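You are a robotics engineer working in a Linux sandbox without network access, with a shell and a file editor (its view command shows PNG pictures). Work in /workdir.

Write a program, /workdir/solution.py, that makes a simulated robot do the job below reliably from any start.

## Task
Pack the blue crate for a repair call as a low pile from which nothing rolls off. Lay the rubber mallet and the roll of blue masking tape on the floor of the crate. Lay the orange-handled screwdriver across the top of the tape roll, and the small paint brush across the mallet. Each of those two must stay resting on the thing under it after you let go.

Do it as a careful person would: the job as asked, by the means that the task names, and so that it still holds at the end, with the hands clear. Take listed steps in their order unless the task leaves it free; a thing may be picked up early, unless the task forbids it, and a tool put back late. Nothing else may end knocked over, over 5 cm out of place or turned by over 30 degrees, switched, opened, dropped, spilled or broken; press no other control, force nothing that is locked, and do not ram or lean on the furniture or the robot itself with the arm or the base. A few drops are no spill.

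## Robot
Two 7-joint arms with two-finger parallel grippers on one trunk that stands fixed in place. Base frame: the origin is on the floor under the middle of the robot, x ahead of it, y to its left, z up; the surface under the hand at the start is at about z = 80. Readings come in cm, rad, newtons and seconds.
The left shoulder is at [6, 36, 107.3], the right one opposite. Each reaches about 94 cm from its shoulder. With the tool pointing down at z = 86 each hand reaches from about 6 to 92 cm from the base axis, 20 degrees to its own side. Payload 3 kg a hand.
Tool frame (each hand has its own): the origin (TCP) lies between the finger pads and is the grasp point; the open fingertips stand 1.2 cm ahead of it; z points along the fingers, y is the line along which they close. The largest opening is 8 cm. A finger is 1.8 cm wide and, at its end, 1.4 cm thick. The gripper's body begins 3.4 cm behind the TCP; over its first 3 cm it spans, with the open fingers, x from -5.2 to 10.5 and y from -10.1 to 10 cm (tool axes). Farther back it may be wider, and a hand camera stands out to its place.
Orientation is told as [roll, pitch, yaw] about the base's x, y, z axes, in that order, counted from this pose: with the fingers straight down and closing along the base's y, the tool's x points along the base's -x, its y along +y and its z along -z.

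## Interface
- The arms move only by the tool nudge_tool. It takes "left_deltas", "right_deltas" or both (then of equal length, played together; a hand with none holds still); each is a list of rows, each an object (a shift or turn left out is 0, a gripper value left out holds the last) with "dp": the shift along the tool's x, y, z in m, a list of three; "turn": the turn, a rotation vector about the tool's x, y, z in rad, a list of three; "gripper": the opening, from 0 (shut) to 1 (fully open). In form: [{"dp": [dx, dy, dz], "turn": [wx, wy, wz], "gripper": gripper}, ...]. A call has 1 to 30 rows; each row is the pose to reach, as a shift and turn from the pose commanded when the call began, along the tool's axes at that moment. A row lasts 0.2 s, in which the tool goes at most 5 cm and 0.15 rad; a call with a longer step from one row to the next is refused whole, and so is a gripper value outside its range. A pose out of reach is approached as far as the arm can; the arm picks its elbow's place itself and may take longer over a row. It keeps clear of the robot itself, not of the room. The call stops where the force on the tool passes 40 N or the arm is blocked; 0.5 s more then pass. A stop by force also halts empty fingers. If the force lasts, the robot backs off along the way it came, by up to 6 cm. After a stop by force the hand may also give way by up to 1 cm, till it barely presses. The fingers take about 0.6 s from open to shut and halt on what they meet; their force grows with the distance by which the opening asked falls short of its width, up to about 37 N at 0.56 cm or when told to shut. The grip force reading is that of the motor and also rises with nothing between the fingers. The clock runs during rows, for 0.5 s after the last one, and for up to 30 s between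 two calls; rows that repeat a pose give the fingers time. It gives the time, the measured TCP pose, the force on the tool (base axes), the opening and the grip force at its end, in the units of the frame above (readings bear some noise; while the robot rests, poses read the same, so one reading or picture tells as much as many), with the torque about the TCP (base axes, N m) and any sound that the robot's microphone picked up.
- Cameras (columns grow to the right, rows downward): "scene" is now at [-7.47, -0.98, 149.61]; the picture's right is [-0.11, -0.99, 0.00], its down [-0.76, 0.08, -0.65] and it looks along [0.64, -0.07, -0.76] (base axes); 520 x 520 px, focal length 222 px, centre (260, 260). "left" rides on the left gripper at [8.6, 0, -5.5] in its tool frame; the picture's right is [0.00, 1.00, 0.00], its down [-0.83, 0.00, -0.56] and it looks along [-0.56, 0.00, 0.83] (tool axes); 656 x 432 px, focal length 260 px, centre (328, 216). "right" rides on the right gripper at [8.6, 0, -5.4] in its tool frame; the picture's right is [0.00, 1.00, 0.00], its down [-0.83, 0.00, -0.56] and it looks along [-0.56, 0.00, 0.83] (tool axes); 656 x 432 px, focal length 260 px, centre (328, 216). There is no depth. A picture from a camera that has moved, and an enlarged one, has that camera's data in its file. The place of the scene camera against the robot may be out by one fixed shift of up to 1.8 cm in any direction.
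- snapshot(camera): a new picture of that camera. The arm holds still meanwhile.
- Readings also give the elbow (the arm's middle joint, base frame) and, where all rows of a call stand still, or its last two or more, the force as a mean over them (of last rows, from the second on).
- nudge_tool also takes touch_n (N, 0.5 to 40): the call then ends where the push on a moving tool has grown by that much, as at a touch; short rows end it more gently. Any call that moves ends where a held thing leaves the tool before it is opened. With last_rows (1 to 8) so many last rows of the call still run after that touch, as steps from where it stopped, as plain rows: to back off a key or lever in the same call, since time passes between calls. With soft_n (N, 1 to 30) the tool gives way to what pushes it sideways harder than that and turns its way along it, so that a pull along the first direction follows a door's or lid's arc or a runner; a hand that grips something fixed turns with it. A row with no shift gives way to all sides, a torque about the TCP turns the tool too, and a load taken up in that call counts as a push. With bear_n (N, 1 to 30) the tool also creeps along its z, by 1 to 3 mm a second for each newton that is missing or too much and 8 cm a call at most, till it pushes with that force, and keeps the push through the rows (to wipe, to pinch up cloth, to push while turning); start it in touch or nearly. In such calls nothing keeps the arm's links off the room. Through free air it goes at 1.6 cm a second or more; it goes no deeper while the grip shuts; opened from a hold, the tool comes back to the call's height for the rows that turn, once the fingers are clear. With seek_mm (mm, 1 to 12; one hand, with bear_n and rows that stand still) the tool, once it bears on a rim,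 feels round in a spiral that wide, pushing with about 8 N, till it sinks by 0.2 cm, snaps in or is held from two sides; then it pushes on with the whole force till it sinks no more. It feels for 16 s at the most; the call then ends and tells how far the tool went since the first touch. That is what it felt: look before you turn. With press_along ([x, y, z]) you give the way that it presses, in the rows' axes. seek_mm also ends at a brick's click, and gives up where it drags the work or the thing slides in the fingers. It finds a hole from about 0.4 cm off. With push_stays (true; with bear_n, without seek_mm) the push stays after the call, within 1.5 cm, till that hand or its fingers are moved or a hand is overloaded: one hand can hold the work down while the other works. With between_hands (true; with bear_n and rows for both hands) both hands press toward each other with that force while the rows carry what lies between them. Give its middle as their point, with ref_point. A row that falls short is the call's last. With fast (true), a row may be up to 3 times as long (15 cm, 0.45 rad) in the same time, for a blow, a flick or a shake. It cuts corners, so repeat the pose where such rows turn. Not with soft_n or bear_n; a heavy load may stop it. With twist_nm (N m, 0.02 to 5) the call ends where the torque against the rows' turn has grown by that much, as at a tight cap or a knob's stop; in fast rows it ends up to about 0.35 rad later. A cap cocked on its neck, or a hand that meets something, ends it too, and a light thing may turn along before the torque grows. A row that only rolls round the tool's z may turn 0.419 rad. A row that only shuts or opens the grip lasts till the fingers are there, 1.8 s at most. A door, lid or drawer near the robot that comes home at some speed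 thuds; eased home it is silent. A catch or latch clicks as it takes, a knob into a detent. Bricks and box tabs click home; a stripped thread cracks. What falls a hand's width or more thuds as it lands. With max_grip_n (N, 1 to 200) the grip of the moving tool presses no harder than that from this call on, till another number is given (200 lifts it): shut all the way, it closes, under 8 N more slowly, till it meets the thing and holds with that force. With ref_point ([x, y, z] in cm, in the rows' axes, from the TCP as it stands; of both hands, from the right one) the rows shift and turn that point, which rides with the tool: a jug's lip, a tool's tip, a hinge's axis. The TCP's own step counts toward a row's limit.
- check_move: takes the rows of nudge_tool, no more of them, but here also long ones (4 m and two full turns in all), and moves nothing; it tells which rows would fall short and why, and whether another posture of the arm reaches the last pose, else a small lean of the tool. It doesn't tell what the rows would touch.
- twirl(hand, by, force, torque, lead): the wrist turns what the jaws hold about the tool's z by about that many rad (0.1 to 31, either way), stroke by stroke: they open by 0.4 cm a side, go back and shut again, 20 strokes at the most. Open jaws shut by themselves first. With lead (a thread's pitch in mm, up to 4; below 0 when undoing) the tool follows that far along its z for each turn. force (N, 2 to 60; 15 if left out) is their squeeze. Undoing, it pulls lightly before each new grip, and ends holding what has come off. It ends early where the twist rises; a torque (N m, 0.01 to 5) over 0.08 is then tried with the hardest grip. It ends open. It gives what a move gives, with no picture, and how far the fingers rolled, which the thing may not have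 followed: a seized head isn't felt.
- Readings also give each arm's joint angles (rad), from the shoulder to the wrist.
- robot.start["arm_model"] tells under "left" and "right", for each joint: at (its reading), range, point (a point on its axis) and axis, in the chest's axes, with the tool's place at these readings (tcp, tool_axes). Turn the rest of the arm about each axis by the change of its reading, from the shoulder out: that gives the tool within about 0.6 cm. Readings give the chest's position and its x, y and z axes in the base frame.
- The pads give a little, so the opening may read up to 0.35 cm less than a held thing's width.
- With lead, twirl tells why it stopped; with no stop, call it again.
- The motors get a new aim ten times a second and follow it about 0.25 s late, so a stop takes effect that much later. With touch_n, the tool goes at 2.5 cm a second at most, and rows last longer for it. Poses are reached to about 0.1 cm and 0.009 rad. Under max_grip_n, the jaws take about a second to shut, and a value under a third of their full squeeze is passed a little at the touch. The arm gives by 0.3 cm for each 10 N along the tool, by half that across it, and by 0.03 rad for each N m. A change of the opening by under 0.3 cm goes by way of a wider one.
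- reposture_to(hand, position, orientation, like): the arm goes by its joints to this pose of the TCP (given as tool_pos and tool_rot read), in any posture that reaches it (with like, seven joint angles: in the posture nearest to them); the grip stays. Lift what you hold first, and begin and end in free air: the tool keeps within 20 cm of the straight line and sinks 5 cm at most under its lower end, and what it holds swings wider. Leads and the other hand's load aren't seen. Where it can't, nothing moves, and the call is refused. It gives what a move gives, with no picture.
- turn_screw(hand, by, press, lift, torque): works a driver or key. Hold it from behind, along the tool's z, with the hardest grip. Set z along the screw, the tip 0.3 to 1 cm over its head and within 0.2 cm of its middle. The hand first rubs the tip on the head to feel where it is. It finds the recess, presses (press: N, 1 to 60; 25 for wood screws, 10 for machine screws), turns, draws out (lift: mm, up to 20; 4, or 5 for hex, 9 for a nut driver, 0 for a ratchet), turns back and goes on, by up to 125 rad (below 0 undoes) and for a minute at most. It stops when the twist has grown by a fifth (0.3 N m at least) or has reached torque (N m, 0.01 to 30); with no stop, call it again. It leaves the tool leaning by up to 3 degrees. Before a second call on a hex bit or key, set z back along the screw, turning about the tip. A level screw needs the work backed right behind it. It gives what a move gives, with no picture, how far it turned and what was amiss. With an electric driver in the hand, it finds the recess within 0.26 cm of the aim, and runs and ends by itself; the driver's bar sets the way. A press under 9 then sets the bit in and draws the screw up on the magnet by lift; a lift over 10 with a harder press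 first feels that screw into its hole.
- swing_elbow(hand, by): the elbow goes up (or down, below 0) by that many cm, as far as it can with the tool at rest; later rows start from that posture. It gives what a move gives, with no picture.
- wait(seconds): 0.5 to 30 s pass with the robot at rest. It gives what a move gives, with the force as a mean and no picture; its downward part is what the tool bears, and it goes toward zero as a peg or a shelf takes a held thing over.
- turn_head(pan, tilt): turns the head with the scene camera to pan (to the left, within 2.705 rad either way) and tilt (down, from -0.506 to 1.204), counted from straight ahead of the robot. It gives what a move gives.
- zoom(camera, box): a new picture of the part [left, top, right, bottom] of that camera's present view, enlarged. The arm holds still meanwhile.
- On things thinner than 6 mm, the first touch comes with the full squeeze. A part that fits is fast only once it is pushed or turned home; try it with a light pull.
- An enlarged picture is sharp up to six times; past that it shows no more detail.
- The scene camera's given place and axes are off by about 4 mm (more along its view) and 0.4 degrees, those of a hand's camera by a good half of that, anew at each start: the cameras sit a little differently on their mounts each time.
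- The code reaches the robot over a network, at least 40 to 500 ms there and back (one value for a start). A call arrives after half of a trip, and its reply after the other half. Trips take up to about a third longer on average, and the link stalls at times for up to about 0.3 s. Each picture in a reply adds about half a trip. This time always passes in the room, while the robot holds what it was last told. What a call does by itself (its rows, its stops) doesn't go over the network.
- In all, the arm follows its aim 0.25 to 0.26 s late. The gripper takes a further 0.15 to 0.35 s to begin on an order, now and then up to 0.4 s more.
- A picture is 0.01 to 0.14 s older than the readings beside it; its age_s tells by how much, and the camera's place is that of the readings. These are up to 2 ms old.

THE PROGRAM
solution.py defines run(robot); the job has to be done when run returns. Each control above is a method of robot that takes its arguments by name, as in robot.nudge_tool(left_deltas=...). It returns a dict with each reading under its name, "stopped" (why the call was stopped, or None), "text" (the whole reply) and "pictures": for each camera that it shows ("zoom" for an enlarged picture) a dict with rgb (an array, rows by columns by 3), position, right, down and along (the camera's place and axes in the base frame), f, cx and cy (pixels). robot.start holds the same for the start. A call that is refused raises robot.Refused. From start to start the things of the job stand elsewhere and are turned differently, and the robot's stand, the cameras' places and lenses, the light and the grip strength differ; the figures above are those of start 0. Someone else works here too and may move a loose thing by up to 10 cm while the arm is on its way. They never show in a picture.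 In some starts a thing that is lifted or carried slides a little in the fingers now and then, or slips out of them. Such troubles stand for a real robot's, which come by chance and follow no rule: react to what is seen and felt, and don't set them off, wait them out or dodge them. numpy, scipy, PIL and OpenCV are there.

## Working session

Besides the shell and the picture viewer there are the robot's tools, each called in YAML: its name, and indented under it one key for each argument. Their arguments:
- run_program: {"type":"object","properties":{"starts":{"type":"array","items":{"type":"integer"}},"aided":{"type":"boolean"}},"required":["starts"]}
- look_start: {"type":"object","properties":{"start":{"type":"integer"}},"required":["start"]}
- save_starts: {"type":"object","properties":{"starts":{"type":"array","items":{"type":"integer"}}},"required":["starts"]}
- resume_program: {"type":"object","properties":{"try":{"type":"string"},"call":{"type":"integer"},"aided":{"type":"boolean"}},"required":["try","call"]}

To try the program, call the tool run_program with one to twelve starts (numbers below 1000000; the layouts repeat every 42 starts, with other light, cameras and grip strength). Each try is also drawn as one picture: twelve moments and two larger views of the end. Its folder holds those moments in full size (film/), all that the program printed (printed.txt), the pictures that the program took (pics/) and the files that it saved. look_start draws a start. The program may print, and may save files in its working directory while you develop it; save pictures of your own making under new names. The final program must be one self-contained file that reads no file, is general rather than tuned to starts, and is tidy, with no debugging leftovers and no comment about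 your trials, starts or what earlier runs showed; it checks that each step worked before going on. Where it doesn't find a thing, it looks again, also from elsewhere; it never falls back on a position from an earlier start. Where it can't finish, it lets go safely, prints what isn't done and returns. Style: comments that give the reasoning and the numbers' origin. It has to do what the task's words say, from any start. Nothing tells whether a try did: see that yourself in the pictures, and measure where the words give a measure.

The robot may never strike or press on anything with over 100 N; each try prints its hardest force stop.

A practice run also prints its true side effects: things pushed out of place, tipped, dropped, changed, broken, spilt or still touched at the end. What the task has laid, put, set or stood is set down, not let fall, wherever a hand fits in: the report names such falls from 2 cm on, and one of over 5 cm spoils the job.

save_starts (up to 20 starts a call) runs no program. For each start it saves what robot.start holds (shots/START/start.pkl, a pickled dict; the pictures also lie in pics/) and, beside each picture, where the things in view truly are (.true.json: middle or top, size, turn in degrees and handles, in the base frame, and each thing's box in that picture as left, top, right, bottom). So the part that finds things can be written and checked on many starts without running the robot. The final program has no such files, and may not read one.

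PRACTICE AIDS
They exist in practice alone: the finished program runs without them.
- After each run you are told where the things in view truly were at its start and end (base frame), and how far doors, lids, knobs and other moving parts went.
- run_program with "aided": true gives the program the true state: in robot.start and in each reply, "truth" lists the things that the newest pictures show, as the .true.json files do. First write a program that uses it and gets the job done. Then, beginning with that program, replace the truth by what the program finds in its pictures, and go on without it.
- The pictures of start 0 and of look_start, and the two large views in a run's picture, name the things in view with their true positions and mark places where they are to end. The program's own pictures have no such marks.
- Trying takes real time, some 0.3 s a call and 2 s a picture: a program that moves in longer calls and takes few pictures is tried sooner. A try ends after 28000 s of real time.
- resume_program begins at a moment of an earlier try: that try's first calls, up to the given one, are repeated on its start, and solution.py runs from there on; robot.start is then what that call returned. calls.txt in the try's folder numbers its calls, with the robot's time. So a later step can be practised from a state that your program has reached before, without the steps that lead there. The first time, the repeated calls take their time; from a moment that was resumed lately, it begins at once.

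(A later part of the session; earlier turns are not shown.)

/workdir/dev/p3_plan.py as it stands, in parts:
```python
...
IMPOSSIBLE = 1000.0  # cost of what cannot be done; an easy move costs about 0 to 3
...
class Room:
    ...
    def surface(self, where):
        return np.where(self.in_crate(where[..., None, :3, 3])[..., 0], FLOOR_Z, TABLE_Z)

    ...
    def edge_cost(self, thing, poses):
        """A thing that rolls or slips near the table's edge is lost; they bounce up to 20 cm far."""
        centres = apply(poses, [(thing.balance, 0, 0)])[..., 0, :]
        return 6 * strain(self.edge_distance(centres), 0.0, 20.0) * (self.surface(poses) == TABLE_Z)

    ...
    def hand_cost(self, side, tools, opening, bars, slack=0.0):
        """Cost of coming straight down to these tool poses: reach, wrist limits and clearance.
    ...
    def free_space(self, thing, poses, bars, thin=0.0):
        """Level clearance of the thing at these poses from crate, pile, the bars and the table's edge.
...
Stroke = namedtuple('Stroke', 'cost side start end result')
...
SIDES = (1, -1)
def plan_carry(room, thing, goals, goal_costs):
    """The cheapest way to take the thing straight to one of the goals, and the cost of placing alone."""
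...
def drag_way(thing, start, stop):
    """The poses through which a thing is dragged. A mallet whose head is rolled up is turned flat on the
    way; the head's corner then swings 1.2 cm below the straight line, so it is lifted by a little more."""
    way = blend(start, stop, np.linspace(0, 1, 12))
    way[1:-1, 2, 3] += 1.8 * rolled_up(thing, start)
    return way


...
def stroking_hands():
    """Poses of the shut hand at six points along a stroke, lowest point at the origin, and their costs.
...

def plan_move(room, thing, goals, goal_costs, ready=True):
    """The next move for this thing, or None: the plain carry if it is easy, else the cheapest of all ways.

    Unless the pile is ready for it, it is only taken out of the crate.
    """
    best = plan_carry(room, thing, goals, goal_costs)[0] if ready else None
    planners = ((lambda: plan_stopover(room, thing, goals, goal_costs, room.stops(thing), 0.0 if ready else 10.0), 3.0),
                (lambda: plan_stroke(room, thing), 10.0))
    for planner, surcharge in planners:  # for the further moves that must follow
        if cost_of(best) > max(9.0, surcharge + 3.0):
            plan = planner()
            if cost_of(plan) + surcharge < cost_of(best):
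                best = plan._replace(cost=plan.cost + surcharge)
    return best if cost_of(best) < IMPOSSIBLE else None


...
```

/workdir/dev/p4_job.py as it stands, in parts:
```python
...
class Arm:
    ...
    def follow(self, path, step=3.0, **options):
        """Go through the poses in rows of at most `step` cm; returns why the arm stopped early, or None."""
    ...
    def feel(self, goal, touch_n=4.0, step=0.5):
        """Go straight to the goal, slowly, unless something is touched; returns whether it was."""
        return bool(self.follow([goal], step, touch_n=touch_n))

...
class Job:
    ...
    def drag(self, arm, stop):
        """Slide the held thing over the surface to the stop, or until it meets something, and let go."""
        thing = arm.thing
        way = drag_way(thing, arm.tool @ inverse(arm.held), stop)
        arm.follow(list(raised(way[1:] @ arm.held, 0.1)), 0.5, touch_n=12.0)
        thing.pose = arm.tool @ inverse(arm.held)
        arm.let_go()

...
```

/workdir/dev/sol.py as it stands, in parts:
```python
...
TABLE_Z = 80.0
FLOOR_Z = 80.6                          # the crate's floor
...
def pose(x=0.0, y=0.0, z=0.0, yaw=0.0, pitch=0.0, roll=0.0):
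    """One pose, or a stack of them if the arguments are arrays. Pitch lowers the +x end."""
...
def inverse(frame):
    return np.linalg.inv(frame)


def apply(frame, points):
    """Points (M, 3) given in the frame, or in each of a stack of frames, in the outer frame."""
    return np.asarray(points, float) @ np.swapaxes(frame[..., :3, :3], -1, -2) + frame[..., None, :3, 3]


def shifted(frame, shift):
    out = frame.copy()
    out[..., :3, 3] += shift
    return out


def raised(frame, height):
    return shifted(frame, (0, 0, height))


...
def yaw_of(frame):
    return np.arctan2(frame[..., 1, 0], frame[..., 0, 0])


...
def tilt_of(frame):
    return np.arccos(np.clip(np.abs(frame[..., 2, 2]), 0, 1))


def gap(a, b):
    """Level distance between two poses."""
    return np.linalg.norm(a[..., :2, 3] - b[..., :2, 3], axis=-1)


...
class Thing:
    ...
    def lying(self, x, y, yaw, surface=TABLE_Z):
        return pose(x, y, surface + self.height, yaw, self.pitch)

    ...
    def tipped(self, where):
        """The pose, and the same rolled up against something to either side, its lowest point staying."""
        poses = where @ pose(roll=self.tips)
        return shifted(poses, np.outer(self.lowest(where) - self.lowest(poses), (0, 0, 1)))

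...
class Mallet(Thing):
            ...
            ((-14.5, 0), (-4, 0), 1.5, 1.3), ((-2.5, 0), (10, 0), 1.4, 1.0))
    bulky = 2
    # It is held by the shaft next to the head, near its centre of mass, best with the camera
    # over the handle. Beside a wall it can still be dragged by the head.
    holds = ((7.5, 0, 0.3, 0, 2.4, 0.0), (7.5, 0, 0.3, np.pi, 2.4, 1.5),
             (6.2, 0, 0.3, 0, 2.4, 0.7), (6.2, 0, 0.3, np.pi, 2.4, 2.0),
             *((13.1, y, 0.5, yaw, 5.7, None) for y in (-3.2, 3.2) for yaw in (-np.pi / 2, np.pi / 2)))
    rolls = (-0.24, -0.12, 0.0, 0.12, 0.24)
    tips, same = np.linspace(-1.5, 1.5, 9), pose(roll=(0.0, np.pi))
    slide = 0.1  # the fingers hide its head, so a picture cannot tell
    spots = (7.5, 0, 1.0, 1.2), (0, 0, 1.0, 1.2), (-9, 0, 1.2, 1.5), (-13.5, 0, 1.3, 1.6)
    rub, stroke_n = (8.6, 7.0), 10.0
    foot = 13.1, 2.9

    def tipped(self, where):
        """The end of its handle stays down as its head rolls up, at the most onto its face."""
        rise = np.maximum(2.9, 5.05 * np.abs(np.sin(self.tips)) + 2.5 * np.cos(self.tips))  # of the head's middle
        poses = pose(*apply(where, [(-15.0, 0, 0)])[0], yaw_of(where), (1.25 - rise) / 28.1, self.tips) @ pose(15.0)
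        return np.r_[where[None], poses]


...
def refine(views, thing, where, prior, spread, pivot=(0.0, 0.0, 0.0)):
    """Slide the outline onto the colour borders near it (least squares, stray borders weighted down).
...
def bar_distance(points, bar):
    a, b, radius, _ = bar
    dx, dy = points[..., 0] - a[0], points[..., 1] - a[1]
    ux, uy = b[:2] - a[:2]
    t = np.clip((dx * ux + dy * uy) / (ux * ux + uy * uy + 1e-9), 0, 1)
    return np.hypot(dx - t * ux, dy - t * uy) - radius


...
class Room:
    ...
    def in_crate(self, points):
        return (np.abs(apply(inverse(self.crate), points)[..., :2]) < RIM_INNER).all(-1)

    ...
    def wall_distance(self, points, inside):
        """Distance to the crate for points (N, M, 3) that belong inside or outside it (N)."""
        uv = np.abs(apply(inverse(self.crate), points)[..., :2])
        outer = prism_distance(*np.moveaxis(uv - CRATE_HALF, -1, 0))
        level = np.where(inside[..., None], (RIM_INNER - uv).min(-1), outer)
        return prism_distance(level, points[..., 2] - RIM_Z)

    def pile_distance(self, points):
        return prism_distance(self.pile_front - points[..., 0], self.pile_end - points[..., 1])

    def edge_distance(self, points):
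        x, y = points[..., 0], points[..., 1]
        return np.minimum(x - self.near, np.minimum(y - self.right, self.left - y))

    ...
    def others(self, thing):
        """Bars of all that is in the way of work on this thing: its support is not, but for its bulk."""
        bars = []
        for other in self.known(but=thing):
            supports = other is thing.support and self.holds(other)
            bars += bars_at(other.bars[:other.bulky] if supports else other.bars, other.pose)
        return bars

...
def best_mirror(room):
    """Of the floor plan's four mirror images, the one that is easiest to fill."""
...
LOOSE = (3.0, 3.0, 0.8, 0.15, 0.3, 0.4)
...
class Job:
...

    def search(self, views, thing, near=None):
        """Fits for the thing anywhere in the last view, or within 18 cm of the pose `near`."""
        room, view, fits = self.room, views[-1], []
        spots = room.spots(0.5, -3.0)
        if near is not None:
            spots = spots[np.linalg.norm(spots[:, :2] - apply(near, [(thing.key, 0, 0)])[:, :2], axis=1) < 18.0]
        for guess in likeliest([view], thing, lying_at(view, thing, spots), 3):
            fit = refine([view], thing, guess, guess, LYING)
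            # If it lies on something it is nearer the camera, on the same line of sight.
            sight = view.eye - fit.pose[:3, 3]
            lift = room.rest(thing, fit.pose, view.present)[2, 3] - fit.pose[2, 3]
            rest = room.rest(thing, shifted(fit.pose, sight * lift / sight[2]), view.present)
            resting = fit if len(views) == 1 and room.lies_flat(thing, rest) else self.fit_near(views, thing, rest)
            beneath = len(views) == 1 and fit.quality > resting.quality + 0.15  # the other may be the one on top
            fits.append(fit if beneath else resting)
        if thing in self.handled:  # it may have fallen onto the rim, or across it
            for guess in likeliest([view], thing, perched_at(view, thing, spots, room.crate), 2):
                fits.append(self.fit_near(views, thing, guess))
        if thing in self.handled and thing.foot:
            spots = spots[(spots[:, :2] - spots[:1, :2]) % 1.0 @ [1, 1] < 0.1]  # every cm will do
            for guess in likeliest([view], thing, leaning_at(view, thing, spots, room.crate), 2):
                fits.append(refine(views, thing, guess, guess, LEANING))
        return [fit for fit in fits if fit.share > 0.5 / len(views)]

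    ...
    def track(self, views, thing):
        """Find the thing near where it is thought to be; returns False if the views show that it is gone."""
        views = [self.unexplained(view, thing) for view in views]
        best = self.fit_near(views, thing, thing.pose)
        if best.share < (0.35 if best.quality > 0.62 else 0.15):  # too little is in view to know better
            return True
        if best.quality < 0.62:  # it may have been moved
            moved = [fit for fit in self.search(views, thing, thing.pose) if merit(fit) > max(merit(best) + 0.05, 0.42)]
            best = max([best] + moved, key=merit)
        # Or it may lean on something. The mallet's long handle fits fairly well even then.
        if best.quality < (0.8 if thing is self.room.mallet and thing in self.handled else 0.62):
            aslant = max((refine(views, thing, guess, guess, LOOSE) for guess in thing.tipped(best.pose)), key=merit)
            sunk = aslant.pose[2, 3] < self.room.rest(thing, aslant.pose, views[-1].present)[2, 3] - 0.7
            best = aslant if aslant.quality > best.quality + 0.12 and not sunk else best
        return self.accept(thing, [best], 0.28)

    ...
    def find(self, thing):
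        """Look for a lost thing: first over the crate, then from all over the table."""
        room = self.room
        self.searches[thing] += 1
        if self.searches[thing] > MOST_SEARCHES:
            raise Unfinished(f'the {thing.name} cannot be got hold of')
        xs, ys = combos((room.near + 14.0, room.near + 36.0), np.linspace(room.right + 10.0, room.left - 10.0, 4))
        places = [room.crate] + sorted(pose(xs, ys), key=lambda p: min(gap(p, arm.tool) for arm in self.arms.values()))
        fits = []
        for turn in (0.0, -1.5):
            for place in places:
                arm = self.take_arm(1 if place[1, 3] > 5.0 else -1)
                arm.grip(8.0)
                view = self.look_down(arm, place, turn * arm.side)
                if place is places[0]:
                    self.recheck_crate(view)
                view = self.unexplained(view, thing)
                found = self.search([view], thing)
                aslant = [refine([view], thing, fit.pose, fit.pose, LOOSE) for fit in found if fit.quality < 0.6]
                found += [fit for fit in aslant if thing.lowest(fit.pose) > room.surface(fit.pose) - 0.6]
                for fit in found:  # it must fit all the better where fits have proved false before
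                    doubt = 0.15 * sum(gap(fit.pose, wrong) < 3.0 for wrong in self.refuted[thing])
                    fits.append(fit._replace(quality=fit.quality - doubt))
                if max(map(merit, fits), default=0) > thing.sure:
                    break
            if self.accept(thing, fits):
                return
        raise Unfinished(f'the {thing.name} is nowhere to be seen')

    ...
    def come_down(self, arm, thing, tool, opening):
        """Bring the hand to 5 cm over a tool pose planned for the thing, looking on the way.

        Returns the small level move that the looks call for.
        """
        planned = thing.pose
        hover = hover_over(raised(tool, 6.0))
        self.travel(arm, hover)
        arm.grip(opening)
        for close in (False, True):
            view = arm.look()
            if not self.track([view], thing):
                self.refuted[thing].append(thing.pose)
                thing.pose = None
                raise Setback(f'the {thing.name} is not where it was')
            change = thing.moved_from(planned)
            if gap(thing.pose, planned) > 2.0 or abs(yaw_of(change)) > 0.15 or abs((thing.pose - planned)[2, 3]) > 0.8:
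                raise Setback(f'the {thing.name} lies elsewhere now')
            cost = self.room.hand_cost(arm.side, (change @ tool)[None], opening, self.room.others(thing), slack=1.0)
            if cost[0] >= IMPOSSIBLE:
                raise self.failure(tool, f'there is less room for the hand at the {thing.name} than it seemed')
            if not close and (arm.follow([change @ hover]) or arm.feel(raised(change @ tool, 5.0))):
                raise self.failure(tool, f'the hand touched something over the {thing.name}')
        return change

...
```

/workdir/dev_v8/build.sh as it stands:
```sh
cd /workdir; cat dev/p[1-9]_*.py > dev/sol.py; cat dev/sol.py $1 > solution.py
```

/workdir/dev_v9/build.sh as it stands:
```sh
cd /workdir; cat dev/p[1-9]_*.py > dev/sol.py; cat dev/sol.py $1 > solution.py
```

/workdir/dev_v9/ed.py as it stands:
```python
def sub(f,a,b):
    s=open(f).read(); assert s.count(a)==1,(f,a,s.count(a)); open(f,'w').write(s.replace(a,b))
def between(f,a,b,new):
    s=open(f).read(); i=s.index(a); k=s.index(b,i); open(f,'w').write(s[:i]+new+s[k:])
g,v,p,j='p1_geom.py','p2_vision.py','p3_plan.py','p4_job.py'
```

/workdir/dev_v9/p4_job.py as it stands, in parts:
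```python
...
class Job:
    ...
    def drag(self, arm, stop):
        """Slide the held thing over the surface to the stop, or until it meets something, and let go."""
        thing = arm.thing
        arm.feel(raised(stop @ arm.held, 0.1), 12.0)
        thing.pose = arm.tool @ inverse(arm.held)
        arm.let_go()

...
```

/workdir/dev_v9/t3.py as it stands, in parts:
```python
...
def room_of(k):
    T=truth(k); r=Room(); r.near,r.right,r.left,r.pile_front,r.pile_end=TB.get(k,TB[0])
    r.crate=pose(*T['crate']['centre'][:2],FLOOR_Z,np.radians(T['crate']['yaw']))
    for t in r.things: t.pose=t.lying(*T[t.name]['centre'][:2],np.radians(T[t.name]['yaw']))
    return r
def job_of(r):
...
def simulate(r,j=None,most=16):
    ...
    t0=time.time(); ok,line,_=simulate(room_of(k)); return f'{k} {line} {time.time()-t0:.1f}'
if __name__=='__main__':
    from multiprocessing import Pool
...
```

```bash
cd /workdir/dev; python - <<'E'
from ed import *
sub(j,"""        if best.quality < (0.8 if thing is self.room.mallet and thing in self.handled else 0.62):
            aslant = max((refine(views, thing, guess, guess, LOOSE) for guess in thing.tipped(best.pose)), key=merit)
""","""        if best.quality < (0.8 if thing is self.room.mallet and thing not in self.laid else 0.62):
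            aslant = self.fit_aslant(views, thing, best.pose)
""")
sub(j,"""    def search(self, views""",'''    def fit_aslant(self, views, thing, about):
        """The best fit close to this pose, if the thing may lean on something."""
        return max((refine(views, thing, guess, guess, LOOSE) for guess in thing.tipped(about)), key=merit)

    def search(self, views''')
sub(j,"[refine([view], thing, fit.pose, fit.pose, LOOSE) for fit in found if fit.quality < 0.6]","[self.fit_aslant([view], thing, fit.pose) for fit in found if fit.quality < 0.6]")
sub(j,"""            if gap(thing.pose, planned) > 2.0 or abs(yaw_of(change)) > 0.15 or abs((thing.pose - planned)[2, 3]) > 0.8:
""","""            turned = abs(yaw_of(change)) > 0.15 or abs(tilt_of(thing.pose) - tilt_of(planned)) > 0.35
            if turned or gap(thing.pose, planned) > 2.0 or abs((thing.pose - planned)[2, 3]) > 0.8:
""")
E
bash build.sh dev/hook.py
cat > t42.py <<'E'
# planner on rolled mallets: standing anywhere, leaning on walls in and outside the crate
from t3 import *
from multiprocessing import Pool
def one(seed):
    rng=np.random.default_rng(seed); r=room_of(seed%20); m=r.mallet; j=job_of(r); j.mirror=best_mirror(r); j.handled={m}
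    kind=('stand out','stand in','lean out','lean in')[seed%4]; home=m.pose
    for _ in range(20000):
        inside='in' in kind.split()[1]
        c=r.crate[:2,3]+rng.uniform(-18,18,2) if inside else np.r_[rng.uniform(55,90),rng.uniform(r.crate[1,3],r.left-4)]
        yaw=rng.uniform(0,6.283); roll=np.pi/2 if 'stand' in kind else rng.uniform(0.4,1.2)*rng.choice([-1,1])
        m.tips=np.array([roll]); P=m.tipped(m.lying(*c,yaw,FLOOR_Z if inside else TABLE_Z))[1]
        if r.in_crate(P[None,:3,3])[0]!=inside: continue
        pts=apply(P,np.concatenate([p for _,p in m.pieces])); w=r.wall_distance(pts,np.array(inside))
        if w.min()<0 or r.edge_distance(pts).min()<0 or r.pile_distance(pts).min()<0: continue
        if min(bar_distance(pts,b).min() for b in r.others(m))<0: continue
        if 'lean' in kind and not (w.min()<0.4 and pts[w.argmin(),2]>P[2,3]+1): continue
        break
    else: return f'{seed} none'
    del m.tips; m.pose=P; t0=time.time()
    ok,line,log=simulate(r,j,most=12)
    return f"{seed} {kind} ({P[0,3]:.0f},{P[1,3]:.0f}) y{np.degrees(yaw):.0f} r{np.degrees(roll):.0f} wall{w.min():.1f} {'OK' if ok else 'FAIL'} {line.split('| tap')[0][:170]} {time.time()-t0:.0f}s"
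if __name__=='__main__':
    for l in Pool(2).imap(one,range(int(sys.argv[1]),int(sys.argv[2]))): print(l,flush=True)
E
time OMP_NUM_THREADS=1 PYTHONPATH=.:$PYTHONPATH timeout 570 python t42.py 0 40 2>&1 | tail -50
```

```text
0 stand out (76,23) y196 r90 wall4.4 OK (-1, -1) | mal strokeL(10,14d,z81.9,1,6) L(3,0d)  2s
1 stand in (69,-13) y6 r90 wall1.1 OK (1, 1) | mal strokeR(14,21d,z87.2,4,-1) R(2,7d)  2s
2 lean out (79,22) y323 r-61 wall0.0 OK (-1, -1) | mal strokeL(16,14d,z81.8,2,9) strokeL(16,0d,z81.6,5,2) strokeL(17,34d,z84.3,1,4) strokeL(12,7d,z81.7,-6,3) L(9,14d*)  5s
3 lean in (72,-9) y311 r47 wall0.0 OK (1, 1) | mal liftL(12,38d->78,20,-19) L(2,15d)  1s
4 stand out (70,23) y354 r90 wall20.0 OK (-1, -1) | mal dragL(13,50d*->62,16,-36) R(1,7d)  1s
5 stand in (65,-18) y85 r90 wall2.4 OK (-1, 1) | mal strokeR(10,14d,z82.5,5,-0) R(3,7d)  6s
6 lean out (85,24) y238 r37 wall0.0 OK (-1, -1) | mal liftL(13,39d->71,20,178) L(4,25d)  18s
7 lean in (89,-15) y263 r-27 wall0.2 OK (-1, -1) | mal strokeR(16,21d,z86.6,-7,1) R(3,7d)  2s
8 stand out (76,18) y328 r90 wall4.2 OK (1, 1) | mal strokeL(15,7d,z81.7,-5,-3)  9s
9 stand in (74,-24) y23 r90 wall1.5 OK (-1, -1) | mal strokeR(10,0d,z82.2,6,-2) R(1,7d)  6s
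10 lean out (72,8) y340 r26 wall0.2 OK (-1, 1) | mal dragL(7,18d*->71,16,-20) L(2,7d)  2s
11 lean in (79,-9) y72 r-53 wall0.2 OK (-1, -1) | mal strokeR(18,34d,z87.8,-7,3) L(6,7d*)  2s
12 stand out (87,12) y162 r90 wall2.5 OK (-1, -1) | mal strokeL(14,14d,z86.4,-3,7) liftL(10,7d->79,20,-162) L(5,22d)  3s
13 stand in (63,-8) y42 r90 wall1.3 OK (1, -1) | mal strokeR(10,0d,z82.2,5,-2) R(3,14d)  22s
14 lean out (77,24) y285 r-35 wall0.1 OK (1, 1) | mal strokeL(10,0d,z81.6,4,3) liftL(13,7d->63,12,65) R(2,14d)  4s
15 lean in (65,-15) y309 r-49 wall0.3 OK (1, -1) | mal R(13,45d*)  1s
16 stand out (67,17) y8 r90 wall6.5 OK (1, -1) | mal strokeL(10,0d,z81.6,-5,4) liftL(7,7d->66,24,178) R(3,7d)  6s
17 stand in (73,-6) y195 r90 wall1.3 OK (-1, -1) | mal strokeR(12,28d,z82.7,2,-8) R(3,7d)  3s
18 lean out (90,-2) y104 r41 wall0.3 FAIL (1, 1) NONE the mallet lies where neither hand can get at it 9s
19 lean in (62,-10) y82 r39 wall0.4 OK (1, -1) | mal strokeR(13,34d,z82.8,8,-1) R(6,0d*)  4s
20 stand out (83,26) y2 r90 wall13.5 OK (-1, -1) | mal strokeL(10,14d,z81.8,-6,-7) L(2,7d)  2s
21 stand in (74,-11) y138 r90 wall1.6 OK (1, 1) | mal strokeR(10,21d,z82.5,-2,-5) R(2,7d)  2s
22 lean out (64,27) y355 r-61 wall0.3 OK (-1, -1) | mal L(9,49d*)  1s
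23 lean in (69,-3) y347 r40 wall0.3 OK (1, 1) | mal strokeR(14,14d,z86.1,-2,-7) R(2,15d)  2s
24 stand out (73,12) y205 r90 wall5.2 OK (-1, -1) | mal dragR(12,62d*->66,16,175) R(3,7d)  1s
25 stand in (67,-15) y284 r90 wall0.6 OK (-1, 1) | mal strokeR(11,21d,z82.7,-3,-5) R(3,0d)  5s
26 lean out (89,22) y217 r23 wall0.1 OK (-1, -1) | mal L(12,40d*)  19s
27 lean in (78,-13) y77 r31 wall0.2 OK (-1, -1) | mal liftR(13,34d->82,-16,107) R(2,7d)  0s
28 stand out (76,13) y358 r90 wall0.6 OK (1, 1) | mal strokeL(15,28d,z82.1,5,4) strokeL(16,34d,z85.0,1,4) liftL(14,14d*->66,20,-163) R(3,7d)  7s
29 stand in (76,-17) y340 r90 wall1.7 OK (-1, -1) | mal strokeR(12,7d,z82.3,0,-5) R(1,7d)  7s
30 lean out (89,-12) y98 r-48 wall0.3 FAIL (-1, 1) NONE the mallet lies where neither hand can get at it 1s
31 lean in (69,-10) y288 r-54 wall0.1 OK (-1, -1) | mal strokeR(10,0d,z82.2,3,6) L(2,15d)  1s
32 stand out (68,16) y17 r90 wall7.8 OK (-1, -1) | mal strokeL(10,0d,z81.6,4,-4) L(6,21d)  1s
33 stand in (65,-6) y327 r90 wall1.8 OK (1, -1) | mal strokeR(11,14d,z82.4,1,-6) L(3,19d)  22s
34 lean out (78,24) y245 r44 wall0.2 OK (1, 1) | mal strokeL(10,0d,z81.6,-4,4) liftL(9,0d->59,12,78) R(1,7d)  3s
35 lean in (70,-15) y149 r37 wall0.1 OK (1, -1) | mal R(3,33d)  1s
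36 stand out (69,20) y184 r90 wall8.0 OK (1, -1) | mal dragL(12,57d*->66,20,154) R(2,7d)  2s
37 stand in (78,-15) y357 r90 wall0.3 OK (-1, -1) | mal strokeR(12,0d,z82.2,-4,5) strokeR(10,14d,z82.5,-1,5) R(2,14d)  6s
38 lean out (83,12) y324 r-34 wall0.0 FAIL (1, 1) NONE the mallet lies where neither hand can get at it 1s
39 lean in (78,-15) y82 r-48 wall0.1 OK (1, -1) | mal strokeR(17,28d,z87.5,-6,4) R(3,7d)  4s
real	2m19.178s
user	4m19.275s
sys	0m4.193s
```

```bash
cd /workdir/dev; cp ../dev_v9/p3_plan.py p3_plan.py; python - <<'E'
from ed import *
sub(g,"    tips, same = np.linspace(-1.5, 1.5, 9), pose(roll=(0.0, np.pi))\n","    tips = np.linspace(-1.5, 1.5, 9)\n")
sub(j,"""        way = drag_way(thing, arm.tool @ inverse(arm.held), stop)
        arm.follow(list(raised(way[1:] @ arm.held, 0.1)), 0.5, touch_n=12.0)
""","""        arm.feel(raised(stop @ arm.held, 0.1), 12.0)
""")
sub(p,"def plan_move(room",'''def plan_topple(room, mallet):
    """The cheapest stroke over the top of the head that lays a mallet flat which stands on the head's face."""
    flat, others = room.flat(mallet, mallet.pose), room.others(mallet)
    top = apply(mallet.pose, [(13.1, 5.05 * np.sign(mallet.pose[2, 1]), 0)])[0]
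    top[2] = room.surface(flat) + 9.8  # 0.5 cm short of the head's height, to be sure of touching
    hands, hand_costs = stroking_hands()
    plans = []
    for side, way in itertools.product(SIDES, (-1, 1)):
        # It tips over after 4.7 cm. The head's middle then goes 7.5 cm round the end of the handle.
        tools = shifted(hands, np.linspace(top, top + 6.0 * way * flat[:3, 1], len(hands))[:, None])
        result = flat @ pose(-15.0, yaw=way * 7.5 / 28.1) @ pose(15.0)
        cost = hand_costs + room.hand_cost(side, tools, 0.0, others, 0.8).max(0)
        cost += room.edge_cost(mallet, result) + 2 * max(0.0, 2.0 - room.free_space(mallet, result, others))
        plans.append(Stroke(cost.min(), side, *tools[[0, -1], cost.argmin()], result))
    return min(plans, key=cost_of)


def plan_move(room''')
sub(p,"""    best = plan_carry(room, thing, goals, goal_costs)[0] if ready else None
""","""    if thing is room.mallet and abs(thing.pose[2, 1]) > 0.94:  # rolled up by over 64 degrees it leans no more
        topple = plan_topple(room, thing)
        if topple.cost < IMPOSSIBLE:
            return topple
    best = plan_carry(room, thing, goals, goal_costs)[0] if ready else None
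""")
E
bash build.sh dev/hook.py; diff ../dev_v9/p4_job.py p4_job.py;  time OMP_NUM_THREADS=1 PYTHONPATH=.:$PYTHONPATH timeout 570 python t42.py 0 60 2>&1 | grep -E "stand|Error|line"
```

```text
220a221,224
>     def fit_aslant(self, views, thing, about):
>         """The best fit close to this pose, if the thing may lean on something."""
>         return max((refine(views, thing, guess, guess, LOOSE) for guess in thing.tipped(about)), key=merit)
> 
259,260c263
<         if best.quality < 0.62:
<             # It may have been moved, or lean against something; either must fit clearly better.
---
>         if best.quality < 0.62:  # it may have been moved
263c266,268
<             aslant = max((refine(views, thing, guess, guess, LOOSE) for guess in thing.tipped(best.pose)), key=merit)
---
>         # Or it may lean on something. The mallet's long handle fits fairly well even then.
>         if best.quality < (0.8 if thing is self.room.mallet and thing not in self.laid else 0.62):
>             aslant = self.fit_aslant(views, thing, best.pose)
298c303
<                 aslant = [refine([view], thing, fit.pose, fit.pose, LOOSE) for fit in found if fit.quality < 0.6]
---
>                 aslant = [self.fit_aslant([view], thing, fit.pose) for fit in found if fit.quality < 0.6]
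346c351,352
<             if gap(thing.pose, planned) > 2.0 or abs(yaw_of(change)) > 0.15 or abs((thing.pose - planned)[2, 3]) > 0.8:
---
>             turned = abs(yaw_of(change)) > 0.15 or abs(tilt_of(thing.pose) - tilt_of(planned)) > 0.35
>             if turned or gap(thing.pose, planned) > 2.0 or abs((thing.pose - planned)[2, 3]) > 0.8:
586,587c592,593
<         if isinstance(plan, Stroke) and thing.astray(before) < 1.0:
<             raise self.failure(plan.start, f'the {thing.name} did not follow the stroke')
---
>         if thing not in self.laid and thing.astray(before) < 1.0 and tilt_of(thing.pose) > tilt_of(before) - 0.2:
>             raise self.failure(plan.start if isinstance(plan, Stroke) else plan.tool, f'the {thing.name} has not moved')
676c682
<         left = [thing.name for thing in job.undone()] + ['crate'] * job.crate_aside()
---
>         left = [thing.name for thing in job.undone()] + (['crate'] if job.crate_aside() else [])
0 stand out (76,23) y196 r90 wall4.4 OK (-1, -1) | mal strokeL(14,0d,z91.0,-2,6) strokeL(14,14d,z84.7,7,-3) L(3,7d)  3s
1 stand in (69,-13) y6 r90 wall1.1 OK (1, 1) | mal strokeR(2,14d,z91.9,1,-6) R(4,7d)  1s
4 stand out (70,23) y354 r90 wall20.0 OK (-1, -1) | mal strokeL(0,7d,z91.1,-1,-6) R(8,20d*)  1s
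5 stand in (65,-18) y85 r90 wall2.4 OK (-1, 1) | mal strokeR(0,21d,z92.0,6,-1) R(6,6d*)  5s
8 stand out (76,18) y328 r90 wall4.2 OK (1, 1) | mal strokeL(6,34d,z91.7,3,5) liftL(12,7d*->66,20,-167) R(3,7d)  2s
9 stand in (74,-24) y23 r90 wall1.5 OK (-1, -1) | mal strokeR(1,21d,z92.1,2,-6) R(4,7d*)  6s
12 stand out (87,12) y162 r90 wall2.5 OK (-1, -1) | mal strokeL(2,0d,z91.0,2,6) liftL(13,13d->79,20,176) L(5,22d)  2s
13 stand in (63,-8) y42 r90 wall1.3 OK (1, -1) | mal strokeR(0,14d,z91.9,4,-4) R(2,7d)  24s
16 stand out (67,17) y8 r90 wall6.5 OK (1, -1) | mal strokeL(0,7d,z91.1,1,-6) strokeL(11,21d,z81.8,-5,-4) strokeL(13,14d,z84.6,5,5) liftL(7,7d->70,20,172) R(3,7d)  8s
17 stand in (73,-6) y195 r90 wall1.3 OK (-1, -1) | mal strokeR(2,14d,z91.9,2,-6) R(3,6d)  5s
20 stand out (83,26) y2 r90 wall13.5 OK (-1, -1) | mal strokeL(6,41d,z91.3,0,-6) L(6,21d)  2s
21 stand in (74,-11) y138 r90 wall1.6 OK (1, 1) | mal strokeL(2,21d,z92.0,-4,-4) R(4,13d)  3s
24 stand out (73,12) y205 r90 wall5.2 OK (-1, -1) | mal strokeL(0,0d,z91.0,-3,5) R(4,1d)  3s
25 stand in (67,-15) y284 r90 wall0.6 OK (-1, 1) | mal strokeR(3,14d,z91.9,-6,-1) R(2,6d)  5s
28 stand out (76,13) y358 r90 wall0.6 OK (1, 1) | mal strokeL(1,28d,z91.6,0,6) liftL(9,7d->66,20,-166) R(3,7d)  3s
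29 stand in (76,-17) y340 r90 wall1.7 OK (-1, -1) | mal strokeR(1,21d,z92.1,-2,-6) R(1,7d)  6s
32 stand out (68,16) y17 r90 wall7.8 OK (-1, -1) | mal strokeL(2,7d,z91.1,2,-6) strokeL(11,14d,z81.8,0,-6) strokeL(13,21d,z84.7,2,7) L(4,22d)  4s
33 stand in (65,-6) y327 r90 wall1.8 OK (1, -1) | mal strokeR(1,14d,z91.9,3,5) R(6,1d*)  22s
36 stand out (69,20) y184 r90 wall8.0 OK (1, -1) | mal strokeL(1,0d,z91.0,-0,6) R(8,13d*)  4s
37 stand in (78,-15) y357 r90 wall0.3 OK (-1, -1) | mal strokeR(11,48d,z92.4,0,6) R(3,14d)  2s
40 stand out (76,10) y336 r90 wall0.1 OK (-1, -1) | mal strokeL(2,34d,z91.7,2,5) strokeL(17,34d,z85.0,1,4) liftL(11,15d*->74,24,17) L(1,7d)  3s
41 stand in (74,-10) y122 r90 wall1.7 OK (1, 1) | mal strokeL(6,21d,z92.1,-5,-3) R(3,7d)  3s
44 stand out (65,18) y276 r90 wall3.3 OK (-1, -1) | mal strokeL(0,7d,z91.1,6,1) R(4,13d)  3s
45 stand in (68,-17) y275 r90 wall1.7 OK (-1, 1) | mal strokeR(1,21d,z92.0,-6,-1) R(2,6d)  6s
48 stand out (69,16) y185 r90 wall2.5 OK (1, 1) | mal strokeL(1,0d,z91.0,-1,6) R(5,14d)  5s
49 stand in (78,-22) y332 r90 wall2.0 OK (-1, -1) | mal strokeR(8,28d,z92.1,3,5) R(3,14d)  6s
52 stand out (77,15) y187 r90 wall6.9 OK (-1, -1) | mal strokeL(0,0d,z91.0,-1,6) L(5,22d)  3s
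53 stand in (67,-0) y359 r90 wall2.0 OK (1, -1) | mal strokeR(0,21d,z92.0,-0,-6) R(4,7d)  22s
56 stand out (65,21) y118 r90 wall1.8 OK (1, -1) | mal strokeL(3,0d,z91.0,-5,-3) R(2,8d)  4s
57 stand in (75,-13) y31 r90 wall2.0 OK (-1, -1) | mal strokeR(2,28d,z92.2,-3,5) R(4,19d)  3s
real	3m13.418s
user	6m10.501s
sys	0m2.545s
```

```bash
cd /workdir/dev; python - <<'E'
from ed import *
sub(p,"abs(thing.pose[2, 1]) > 0.94:  # rolled up by over 64 degrees it leans no more","abs(thing.pose[2, 1]) > 0.94:  # past a roll of 64 degrees it tips onto its face")
E
bash build.sh dev/hook.py; awk 'length>120' sol.py; sed -n 96,103p ../runs/035_start109/calls.txt
```

```text
96 241.8 s nudge_tool
97 243.9 s nudge_tool
98 245.6 s nudge_tool
99 246.0 s snapshot
100 250.6 s nudge_tool
101 251.1 s snapshot
102 261.6 s nudge_tool
103 264.1 s nudge_tool
```

resume_program:
  try: "035_start109"
  call: 38
  aided: true

```text
start 109: the program ran to its end; ended at 591 s after 187 calls; force stops 0; side effects: none; picture: runs/037_start109/film.png
truly, at the start (base frame, cm): rubber mallet middle [67.2, 20.0, 82.9], turned -180.0 degrees; blue crate top [68.1, -15.0, 80.6], turned 92.0 degrees; masking tape middle [64.1, 34.5, 81.2], turned -1.0 degrees; cross screwdriver middle [87.9, -41.8, 81.5], turned -178.0 degrees; paint brush middle [58.5, -46.6, 80.6], turned 41.0 degrees; blue crate middle [68.1, -15.0, 87.5], turned 92.0 degrees
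truly, at the end (base frame, cm): rubber mallet middle [63.7, -15.3, 81.9], turned -68.0 degrees; blue crate top [68.1, -15.0, 80.6], turned 92.0 degrees; masking tape middle [70.1, -6.8, 81.8], turned -14.0 degrees; cross screwdriver middle [72.0, -9.2, 84.1], turned -53.0 degrees; paint brush middle [65.1, -18.0, 84.3], turned -159.0 degrees
Trying again: the mallet lies elsewhere now.
Packed: mallet and tape on the floor of the crate, screwdriver on the tape, brush on the mallet.
```

```bash
cd /workdir/runs/037_start109; cut -c1-190 log.txt | head -70
```

```text
[9 122s]  see mallet True q0.59/1.00 n7 (70.77,10.99,82.13 y-161.8 p-1.2 r0.3) ERR s-0.53 l0.30 y8.2 tz83.3 tilt115
[9 122s]  see tape True q0.96/1.00 n9 (63.95,34.59,81.26 y95.9 p-0.1 r-0.1) ERR s-0.15 l0.09 y0.0 tz81.2 tilt0
[9 122s]  see screwdriver True q0.51/1.00 n9 (87.32,-41.66,81.35 y-178.9 p1.8 r0.1) ERR s0.57 l-0.16 y-0.9 tz81.5 tilt0
[9 122s]  see brush True q0.85/1.00 n9 (58.21,-46.66,80.61 y40.8 p0.2 r-0.0) ERR s-0.26 l0.15 y-0.2 tz80.6 tilt0
[11 138s]  see brush True q0.80/1.00 n1 (58.58,-46.50,80.62 y40.7 p0.4 r-0.2) ERR s0.13 l0.02 y-0.3 tz80.6 tilt0
[13 143s]  see brush True q0.87/1.00 n1 (58.18,-46.63,80.60 y40.6 p0.5 r-0.1) ERR s-0.26 l0.19 y-0.4 tz80.6 tilt0
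[15 147s]  see brush True q0.88/1.00 n1 (58.18,-46.87,80.60 y41.1 p1.1 r0.0) ERR s-0.42 l0.01 y0.1 tz80.6 tilt0
[15 147s] CALIB right [-0.23 -0.13]
[18 154s]  see tape True q0.96/1.00 n1 (64.10,34.68,81.25 y96.3 p0.3 r-0.0) ERR s-0.01 l0.18 y0.0 tz81.2 tilt0
[20 159s]  see tape True q0.97/1.00 n1 (63.92,34.57,81.25 y97.3 p0.1 r0.0) ERR s-0.18 l0.07 y0.0 tz81.2 tilt0
[22 163s]  see tape True q0.98/1.00 n1 (64.03,34.42,81.24 y95.7 p-0.0 r0.0) ERR s-0.07 l-0.08 y0.0 tz81.2 tilt0
[22 163s] CALIB left [-0.14 -0.03]
[22 163s] ADVANCE [[-0.049, 0.194], [0.007, -0.513]]
[22 163s] PICK mallet left c8.6 o8.0 tilt24 (57.34,9.95,82.88 y-72.6 p-20.9 r-10.6) at [13.1 -3.2  0.5] stop (70.00,20.00,82.13 y-161.8 p-1.2 r0.3)
[26 178s]  see mallet True q0.91/0.78 n1 (70.11,11.79,83.40 y-167.6 p-8.9 r60.2) ERR s-0.02 l-0.60 y2.4 tz83.3 tilt115
[26 178s] SETBACK the mallet lies elsewhere now
[26 178s] ADVANCE [[0.061, 0.325], [0.007, -0.513]]
[27 188s] PICK mallet right c9.3 o8.0 tilt47 (56.66,10.85,82.88 y113.2 p46.8 r2.5) at [13.1 -3.2  0.5] stop (70.00,24.00,83.40 y-137.6 p-8.9 r60.2)
[31 199s]  see mallet True q0.86/1.00 n1 (70.25,11.90,83.30 y-167.4 p-7.5 r62.2) ERR s-0.17 l-0.68 y2.6 tz83.3 tilt115
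[34 206s]  see mallet True q0.92/0.70 n1 (70.20,11.94,83.27 y-167.5 p-8.1 r62.2) ERR s-0.13 l-0.73 y2.5 tz83.3 tilt115
[37 215s]  gripped 5.54 (-3.44,-12.84,-2.04 y89.1 p-10.4 r13.5)
[37 215s] DRAG (70.00,24.00,83.40 y-137.6 p-8.9 r60.2)
[45 236s]  see mallet True q0.83/1.00 n1 (72.39,22.17,82.03 y-130.7 p-1.7 r0.3) ERR s-0.33 l-0.03 y0.3 tz81.3 tilt173
[45 236s] ADVANCE [[-0.654, 0.016], [0.691, 0.14]]
[46 245s] PICK mallet left c3.1 o5.0 tilt20 (67.50,16.49,82.55 y-130.8 p-18.8 r-6.2) at [ 7.5 -0.   0.3] stop None
[49 251s]  see mallet True q0.90/0.56 n1 (72.03,21.94,82.12 y-130.7 p-2.0 r0.5) ERR s0.08 l-0.16 y0.3 tz81.3 tilt173
[52 259s]  see mallet True q0.83/0.49 n1 (72.08,21.94,82.10 y-130.8 p-3.0 r0.3) ERR s0.05 l-0.11 y0.2 tz81.3 tilt173
[55 266s]  gripped 2.35 (-7.21,-0.16,2.06 y2.0 p17.3 r6.8)
[57 269s]  held mallet (-7.19,-0.23,2.08 y1.8 p15.4 r6.8) open2.35 ERR s0.09 l-0.11 y1.2 tz84.4 tilt173
[57 269s]  carry z 100 100 100 100 100 100 100 100 100 100 100 100 turn64 (66.81,-22.11,100.12 y-66.7 p-19.0 r-6.5)
[59 274s]  held mallet (-7.21,-0.11,2.02 y0.9 p16.0 r6.5) open2.29 ERR s0.05 l-0.02 y0.3 tz99.0 tilt172
[62 284s]  held mallet (-7.20,-0.09,2.05 y0.6 p16.1 r6.4) open2.29 ERR s0.08 l0.00 y-0.2 tz84.3 tilt172
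[64 289s]    stop  [66.85, -22.09, 83.53] [-0.4, 0.9, -3.0]
[64 289s]  down (63.87,-15.24,82.70 y-66.8 p-3.4 r0.0) dz0.35
[71 301s]  crate (67.91,-14.74,80.60 y92.0 p-0.0 r0.0) ERR s0.26 l0.18 y0.0 tz87.5 tilt0
[71 301s]  see mallet True q0.77/0.78 n1 (63.70,-15.42,82.73 y-67.6 p-2.3 r0.4) ERR s0.11 l-0.05 y0.4 tz81.9 tilt173
[71 301s] ADVANCE [[0.688, 0.045], [-0.038, -0.487]]
[71 301s] PICK tape left c1.3 o4.4 tilt0 (63.32,29.91,81.54 y-9.3 p0.0 r0.0) at [-0.   4.7  0.3] stop None
[74 309s]  see tape True q1.00/1.00 n1 (64.03,34.53,81.24 y96.7 p0.0 r0.1) ERR s-0.07 l0.02 y0.0 tz81.2 tilt0
[77 317s]  see tape True q0.98/0.87 n1 (64.02,34.56,81.22 y100.5 p0.1 r0.1) ERR s-0.08 l0.06 y0.0 tz81.2 tilt0
[80 324s]  gripped 1.68 (0.06,4.72,-0.39 y-180.0 p0.3 r-0.0)
[82 327s]  held tape (-0.11,4.71,-0.49 y-179.9 p1.0 r-0.1) open1.68 ERR s-0.00 l0.11 y0.0 tz84.2 tilt0
[82 327s]  carry z 86 86 86 86 94 99 99 99 99 99 99 99 turn19 (68.01,-10.87,99.26 y-28.1 p1.0 r-0.1)
[84 332s]  held tape (-0.11,4.69,-0.65 y-179.9 p3.4 r-0.2) open1.58 ERR s0.08 l0.08 y0.0 tz98.9 tilt2
[87 340s]  held tape (-0.11,4.68,-0.65 y-179.9 p3.4 r-0.3) open1.58 ERR s0.02 l0.12 y0.0 tz84.5 tilt0
[89 346s]    stop  [68.05, -10.99, 82.32] [-0.8, 0.0, -1.3]
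[89 346s]  down (70.13,-6.66,81.85 y152.0 p-0.0 r0.0) dz-0.19
[96 357s]  crate (68.01,-14.79,80.60 y92.0 p-0.0 r0.0) ERR s0.21 l0.08 y0.0 tz87.5 tilt0
[96 357s]  see tape True q0.98/1.00 n1 (70.05,-6.84,81.85 y153.5 p0.2 r0.1) ERR s-0.04 l-0.04 y0.0 tz81.8 tilt0
[96 357s] ADVANCE [[0.576, 0.017], [-0.038, -0.487]]
[97 365s] STROKE screwdriver right c11.6 (84.75,-39.27,82.07 y92.5 p-25.3 r-10.2) (84.84,-44.17,82.07 y92.5 p-25.3 r-10.2)
[100 374s]  see screwdriver True q0.88/0.61 n1 (88.06,-41.62,81.33 y-178.5 p3.2 r0.0) ERR s-0.16 l-0.18 y-0.5 tz81.5 tilt0
[103 382s]  see screwdriver True q0.80/1.00 n1 (87.90,-41.82,81.29 y-178.2 p2.8 r-0.0) ERR s0.00 l0.02 y-0.2 tz81.5 tilt0
[106 392s]  ended (85.52,-44.22,81.82 y93.4 p-25.4 r-10.3)
[112 408s]  see screwdriver True q0.79/1.00 n1 (88.46,-43.03,81.34 y-122.8 p2.0 r1.4) ERR s-0.18 l-0.03 y-0.8 tz81.5 tilt0
[112 408s] ADVANCE [[0.021, -0.527], [0.199, -0.726]]
[113 413s] STRAIGHTEN right [0.372, -0.89, -0.761, 2.428, -0.571, 1.459, -0.103]
[114 416s]   -> [-0.546, -0.599, -0.079, 2.47, -0.044, 1.264, -0.599]
[114 416s] PICK screwdriver right c10.7 o3.2 tilt7 (84.37,-49.36,81.62 y57.3 p-6.6 r-1.4) at [7.5 0.  0.5] stop (78.00,-48.00,81.34 y-152.8 p2.0 r1.4)
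[117 425s]  see screwdriver True q0.82/1.00 n1 (88.41,-43.16,81.30 y-122.0 p2.9 r0.0) ERR s-0.04 l-0.01 y0.0 tz81.5 tilt0
[120 433s]  see screwdriver True q0.87/1.00 n1 (88.18,-43.54,81.27 y-122.2 p2.7 r0.0) ERR s0.41 l-0.01 y-0.2 tz81.5 tilt0
[123 440s]  gripped 0.5 (7.34,-0.03,-1.22 y-180.0 p-4.5 r-0.1)
[123 440s] DRAG (78.00,-48.00,81.34 y-152.8 p2.0 r1.4)
[129 455s]  see screwdriver True q0.78/1.00 n1 (78.42,-47.96,81.32 y-152.9 p2.8 r-0.0) ERR s0.01 l0.06 y0.1 tz81.5 tilt0
[129 455s] ADVANCE [[0.021, -0.527], [-0.237, -0.003]]
[129 455s] PICK screwdriver right c1.5 o5.8 tilt9 (82.86,-45.73,81.96 y26.7 p-7.3 r4.6) at [-5.   0.   0.4] stop None
[132 459s]  see screwdriver True q0.79/0.74 n1 (78.68,-47.88,81.32 y-152.9 p2.9 r0.0) ERR s-0.26 l0.11 y0.1 tz81.5 tilt0
[135 467s]  see screwdriver True q0.88/0.72 n1 (78.58,-47.93,81.26 y-152.9 p2.0 r-0.0) ERR s-0.15 l0.11 y0.1 tz81.5 tilt0
[138 475s]  gripped 3.2 (-4.94,-0.02,-0.09 y-179.6 p-4.8 r-0.3)
[140 477s]  held screwdriver (-4.98,-0.10,-0.44 y-180.0 p-5.0 r-0.2) open3.2 ERR s-0.22 l0.06 y0.7 tz84.4 tilt2
```

View /workdir/runs/037_start109/film.png

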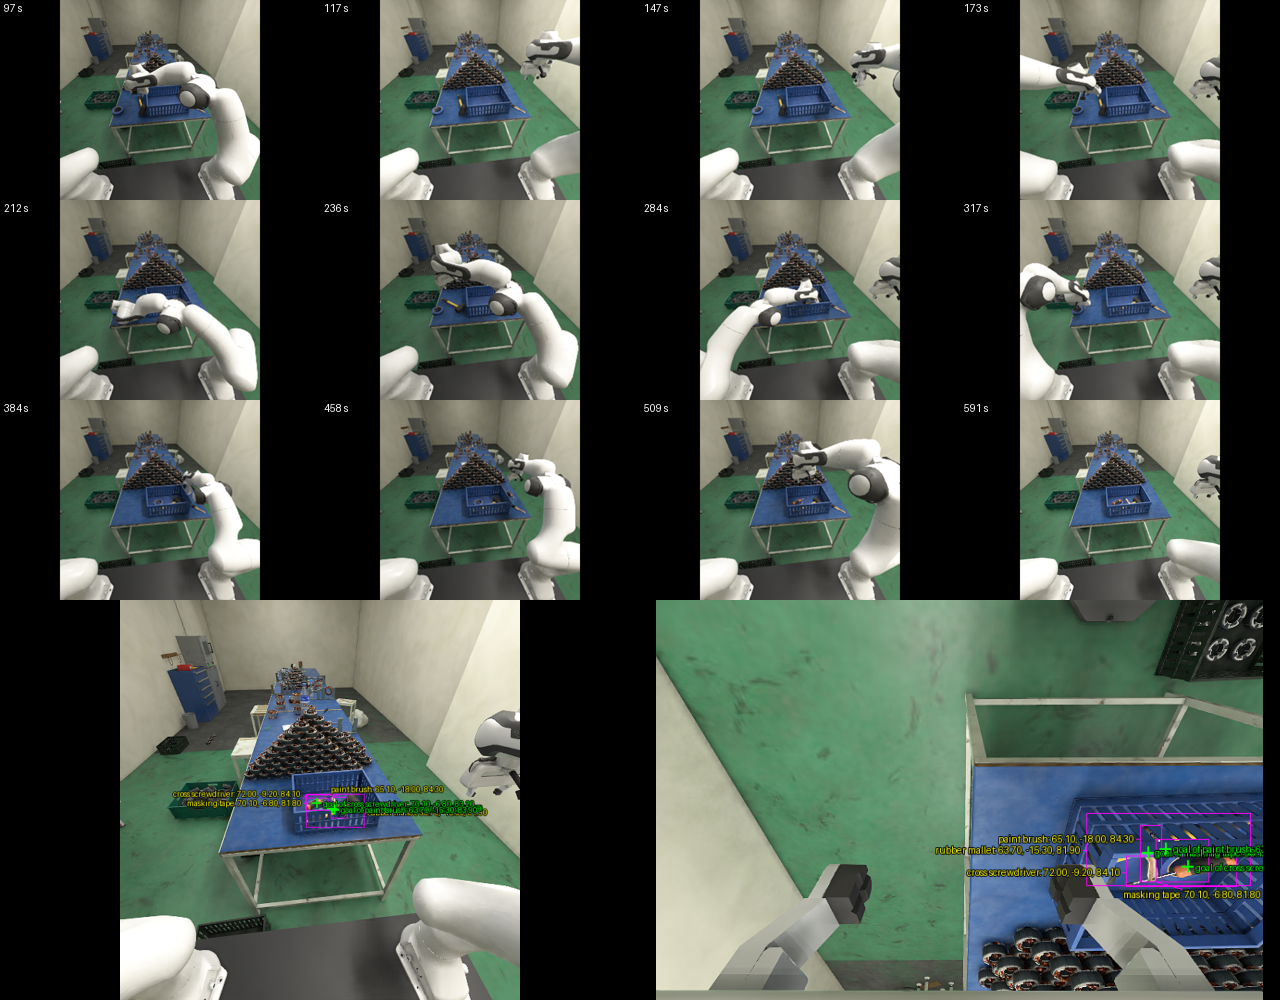

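resume_program:
  try: "035_start109"
  call: 101
  aided: true

```text
start 109: the program ran to its end; ended at 1069 s after 270 calls; force stops 0; side effects: crate was pushed out of place; picture: runs/038_start109/film.png
truly, at the start (base frame, cm): rubber mallet middle [67.2, 20.0, 82.9], turned -180.0 degrees; blue crate top [68.1, -15.0, 80.6], turned 92.0 degrees; masking tape middle [64.1, 34.5, 81.2], turned -1.0 degrees; cross screwdriver middle [87.9, -41.8, 81.5], turned -178.0 degrees; paint brush middle [58.5, -46.6, 80.6], turned 41.0 degrees; blue crate middle [68.1, -15.0, 87.5], turned 92.0 degrees
truly, at the end (base frame, cm): rubber mallet middle [73.0, -21.7, 83.5], turned -102.0 degrees; masking tape middle [65.6, -14.4, 81.8], turned -27.0 degrees; cross screwdriver middle [87.9, -41.8, 81.5], turned -178.0 degrees; paint brush middle [57.5, -50.4, 80.6], turned -2.0 degrees
Trying again: the mallet lies elsewhere now.
Trying again: the mallet slipped out of the fingers.
Trying again: the mallet is not where it was.
Trying again: the mallet slipped out of the fingers.
Trying again: the screwdriver lies where neither hand can get at it.
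Trying again: the screwdriver lies where neither hand can get at it.
Trying again: the screwdriver lies where neither hand can get at it.
Trying again: the screwdriver lies where neither hand can get at it.
Trying again: the screwdriver lies where neither hand can get at it.
Trying again: the screwdriver lies where neither hand can get at it.
Trying again: the screwdriver lies where neither hand can get at it.
Trying again: the screwdriver lies where neither hand can get at it.
Trying again: the screwdriver lies where neither hand can get at it.
Not finished: the screwdriver cannot be got hold of. Not in place: screwdriver, brush, crate.
```

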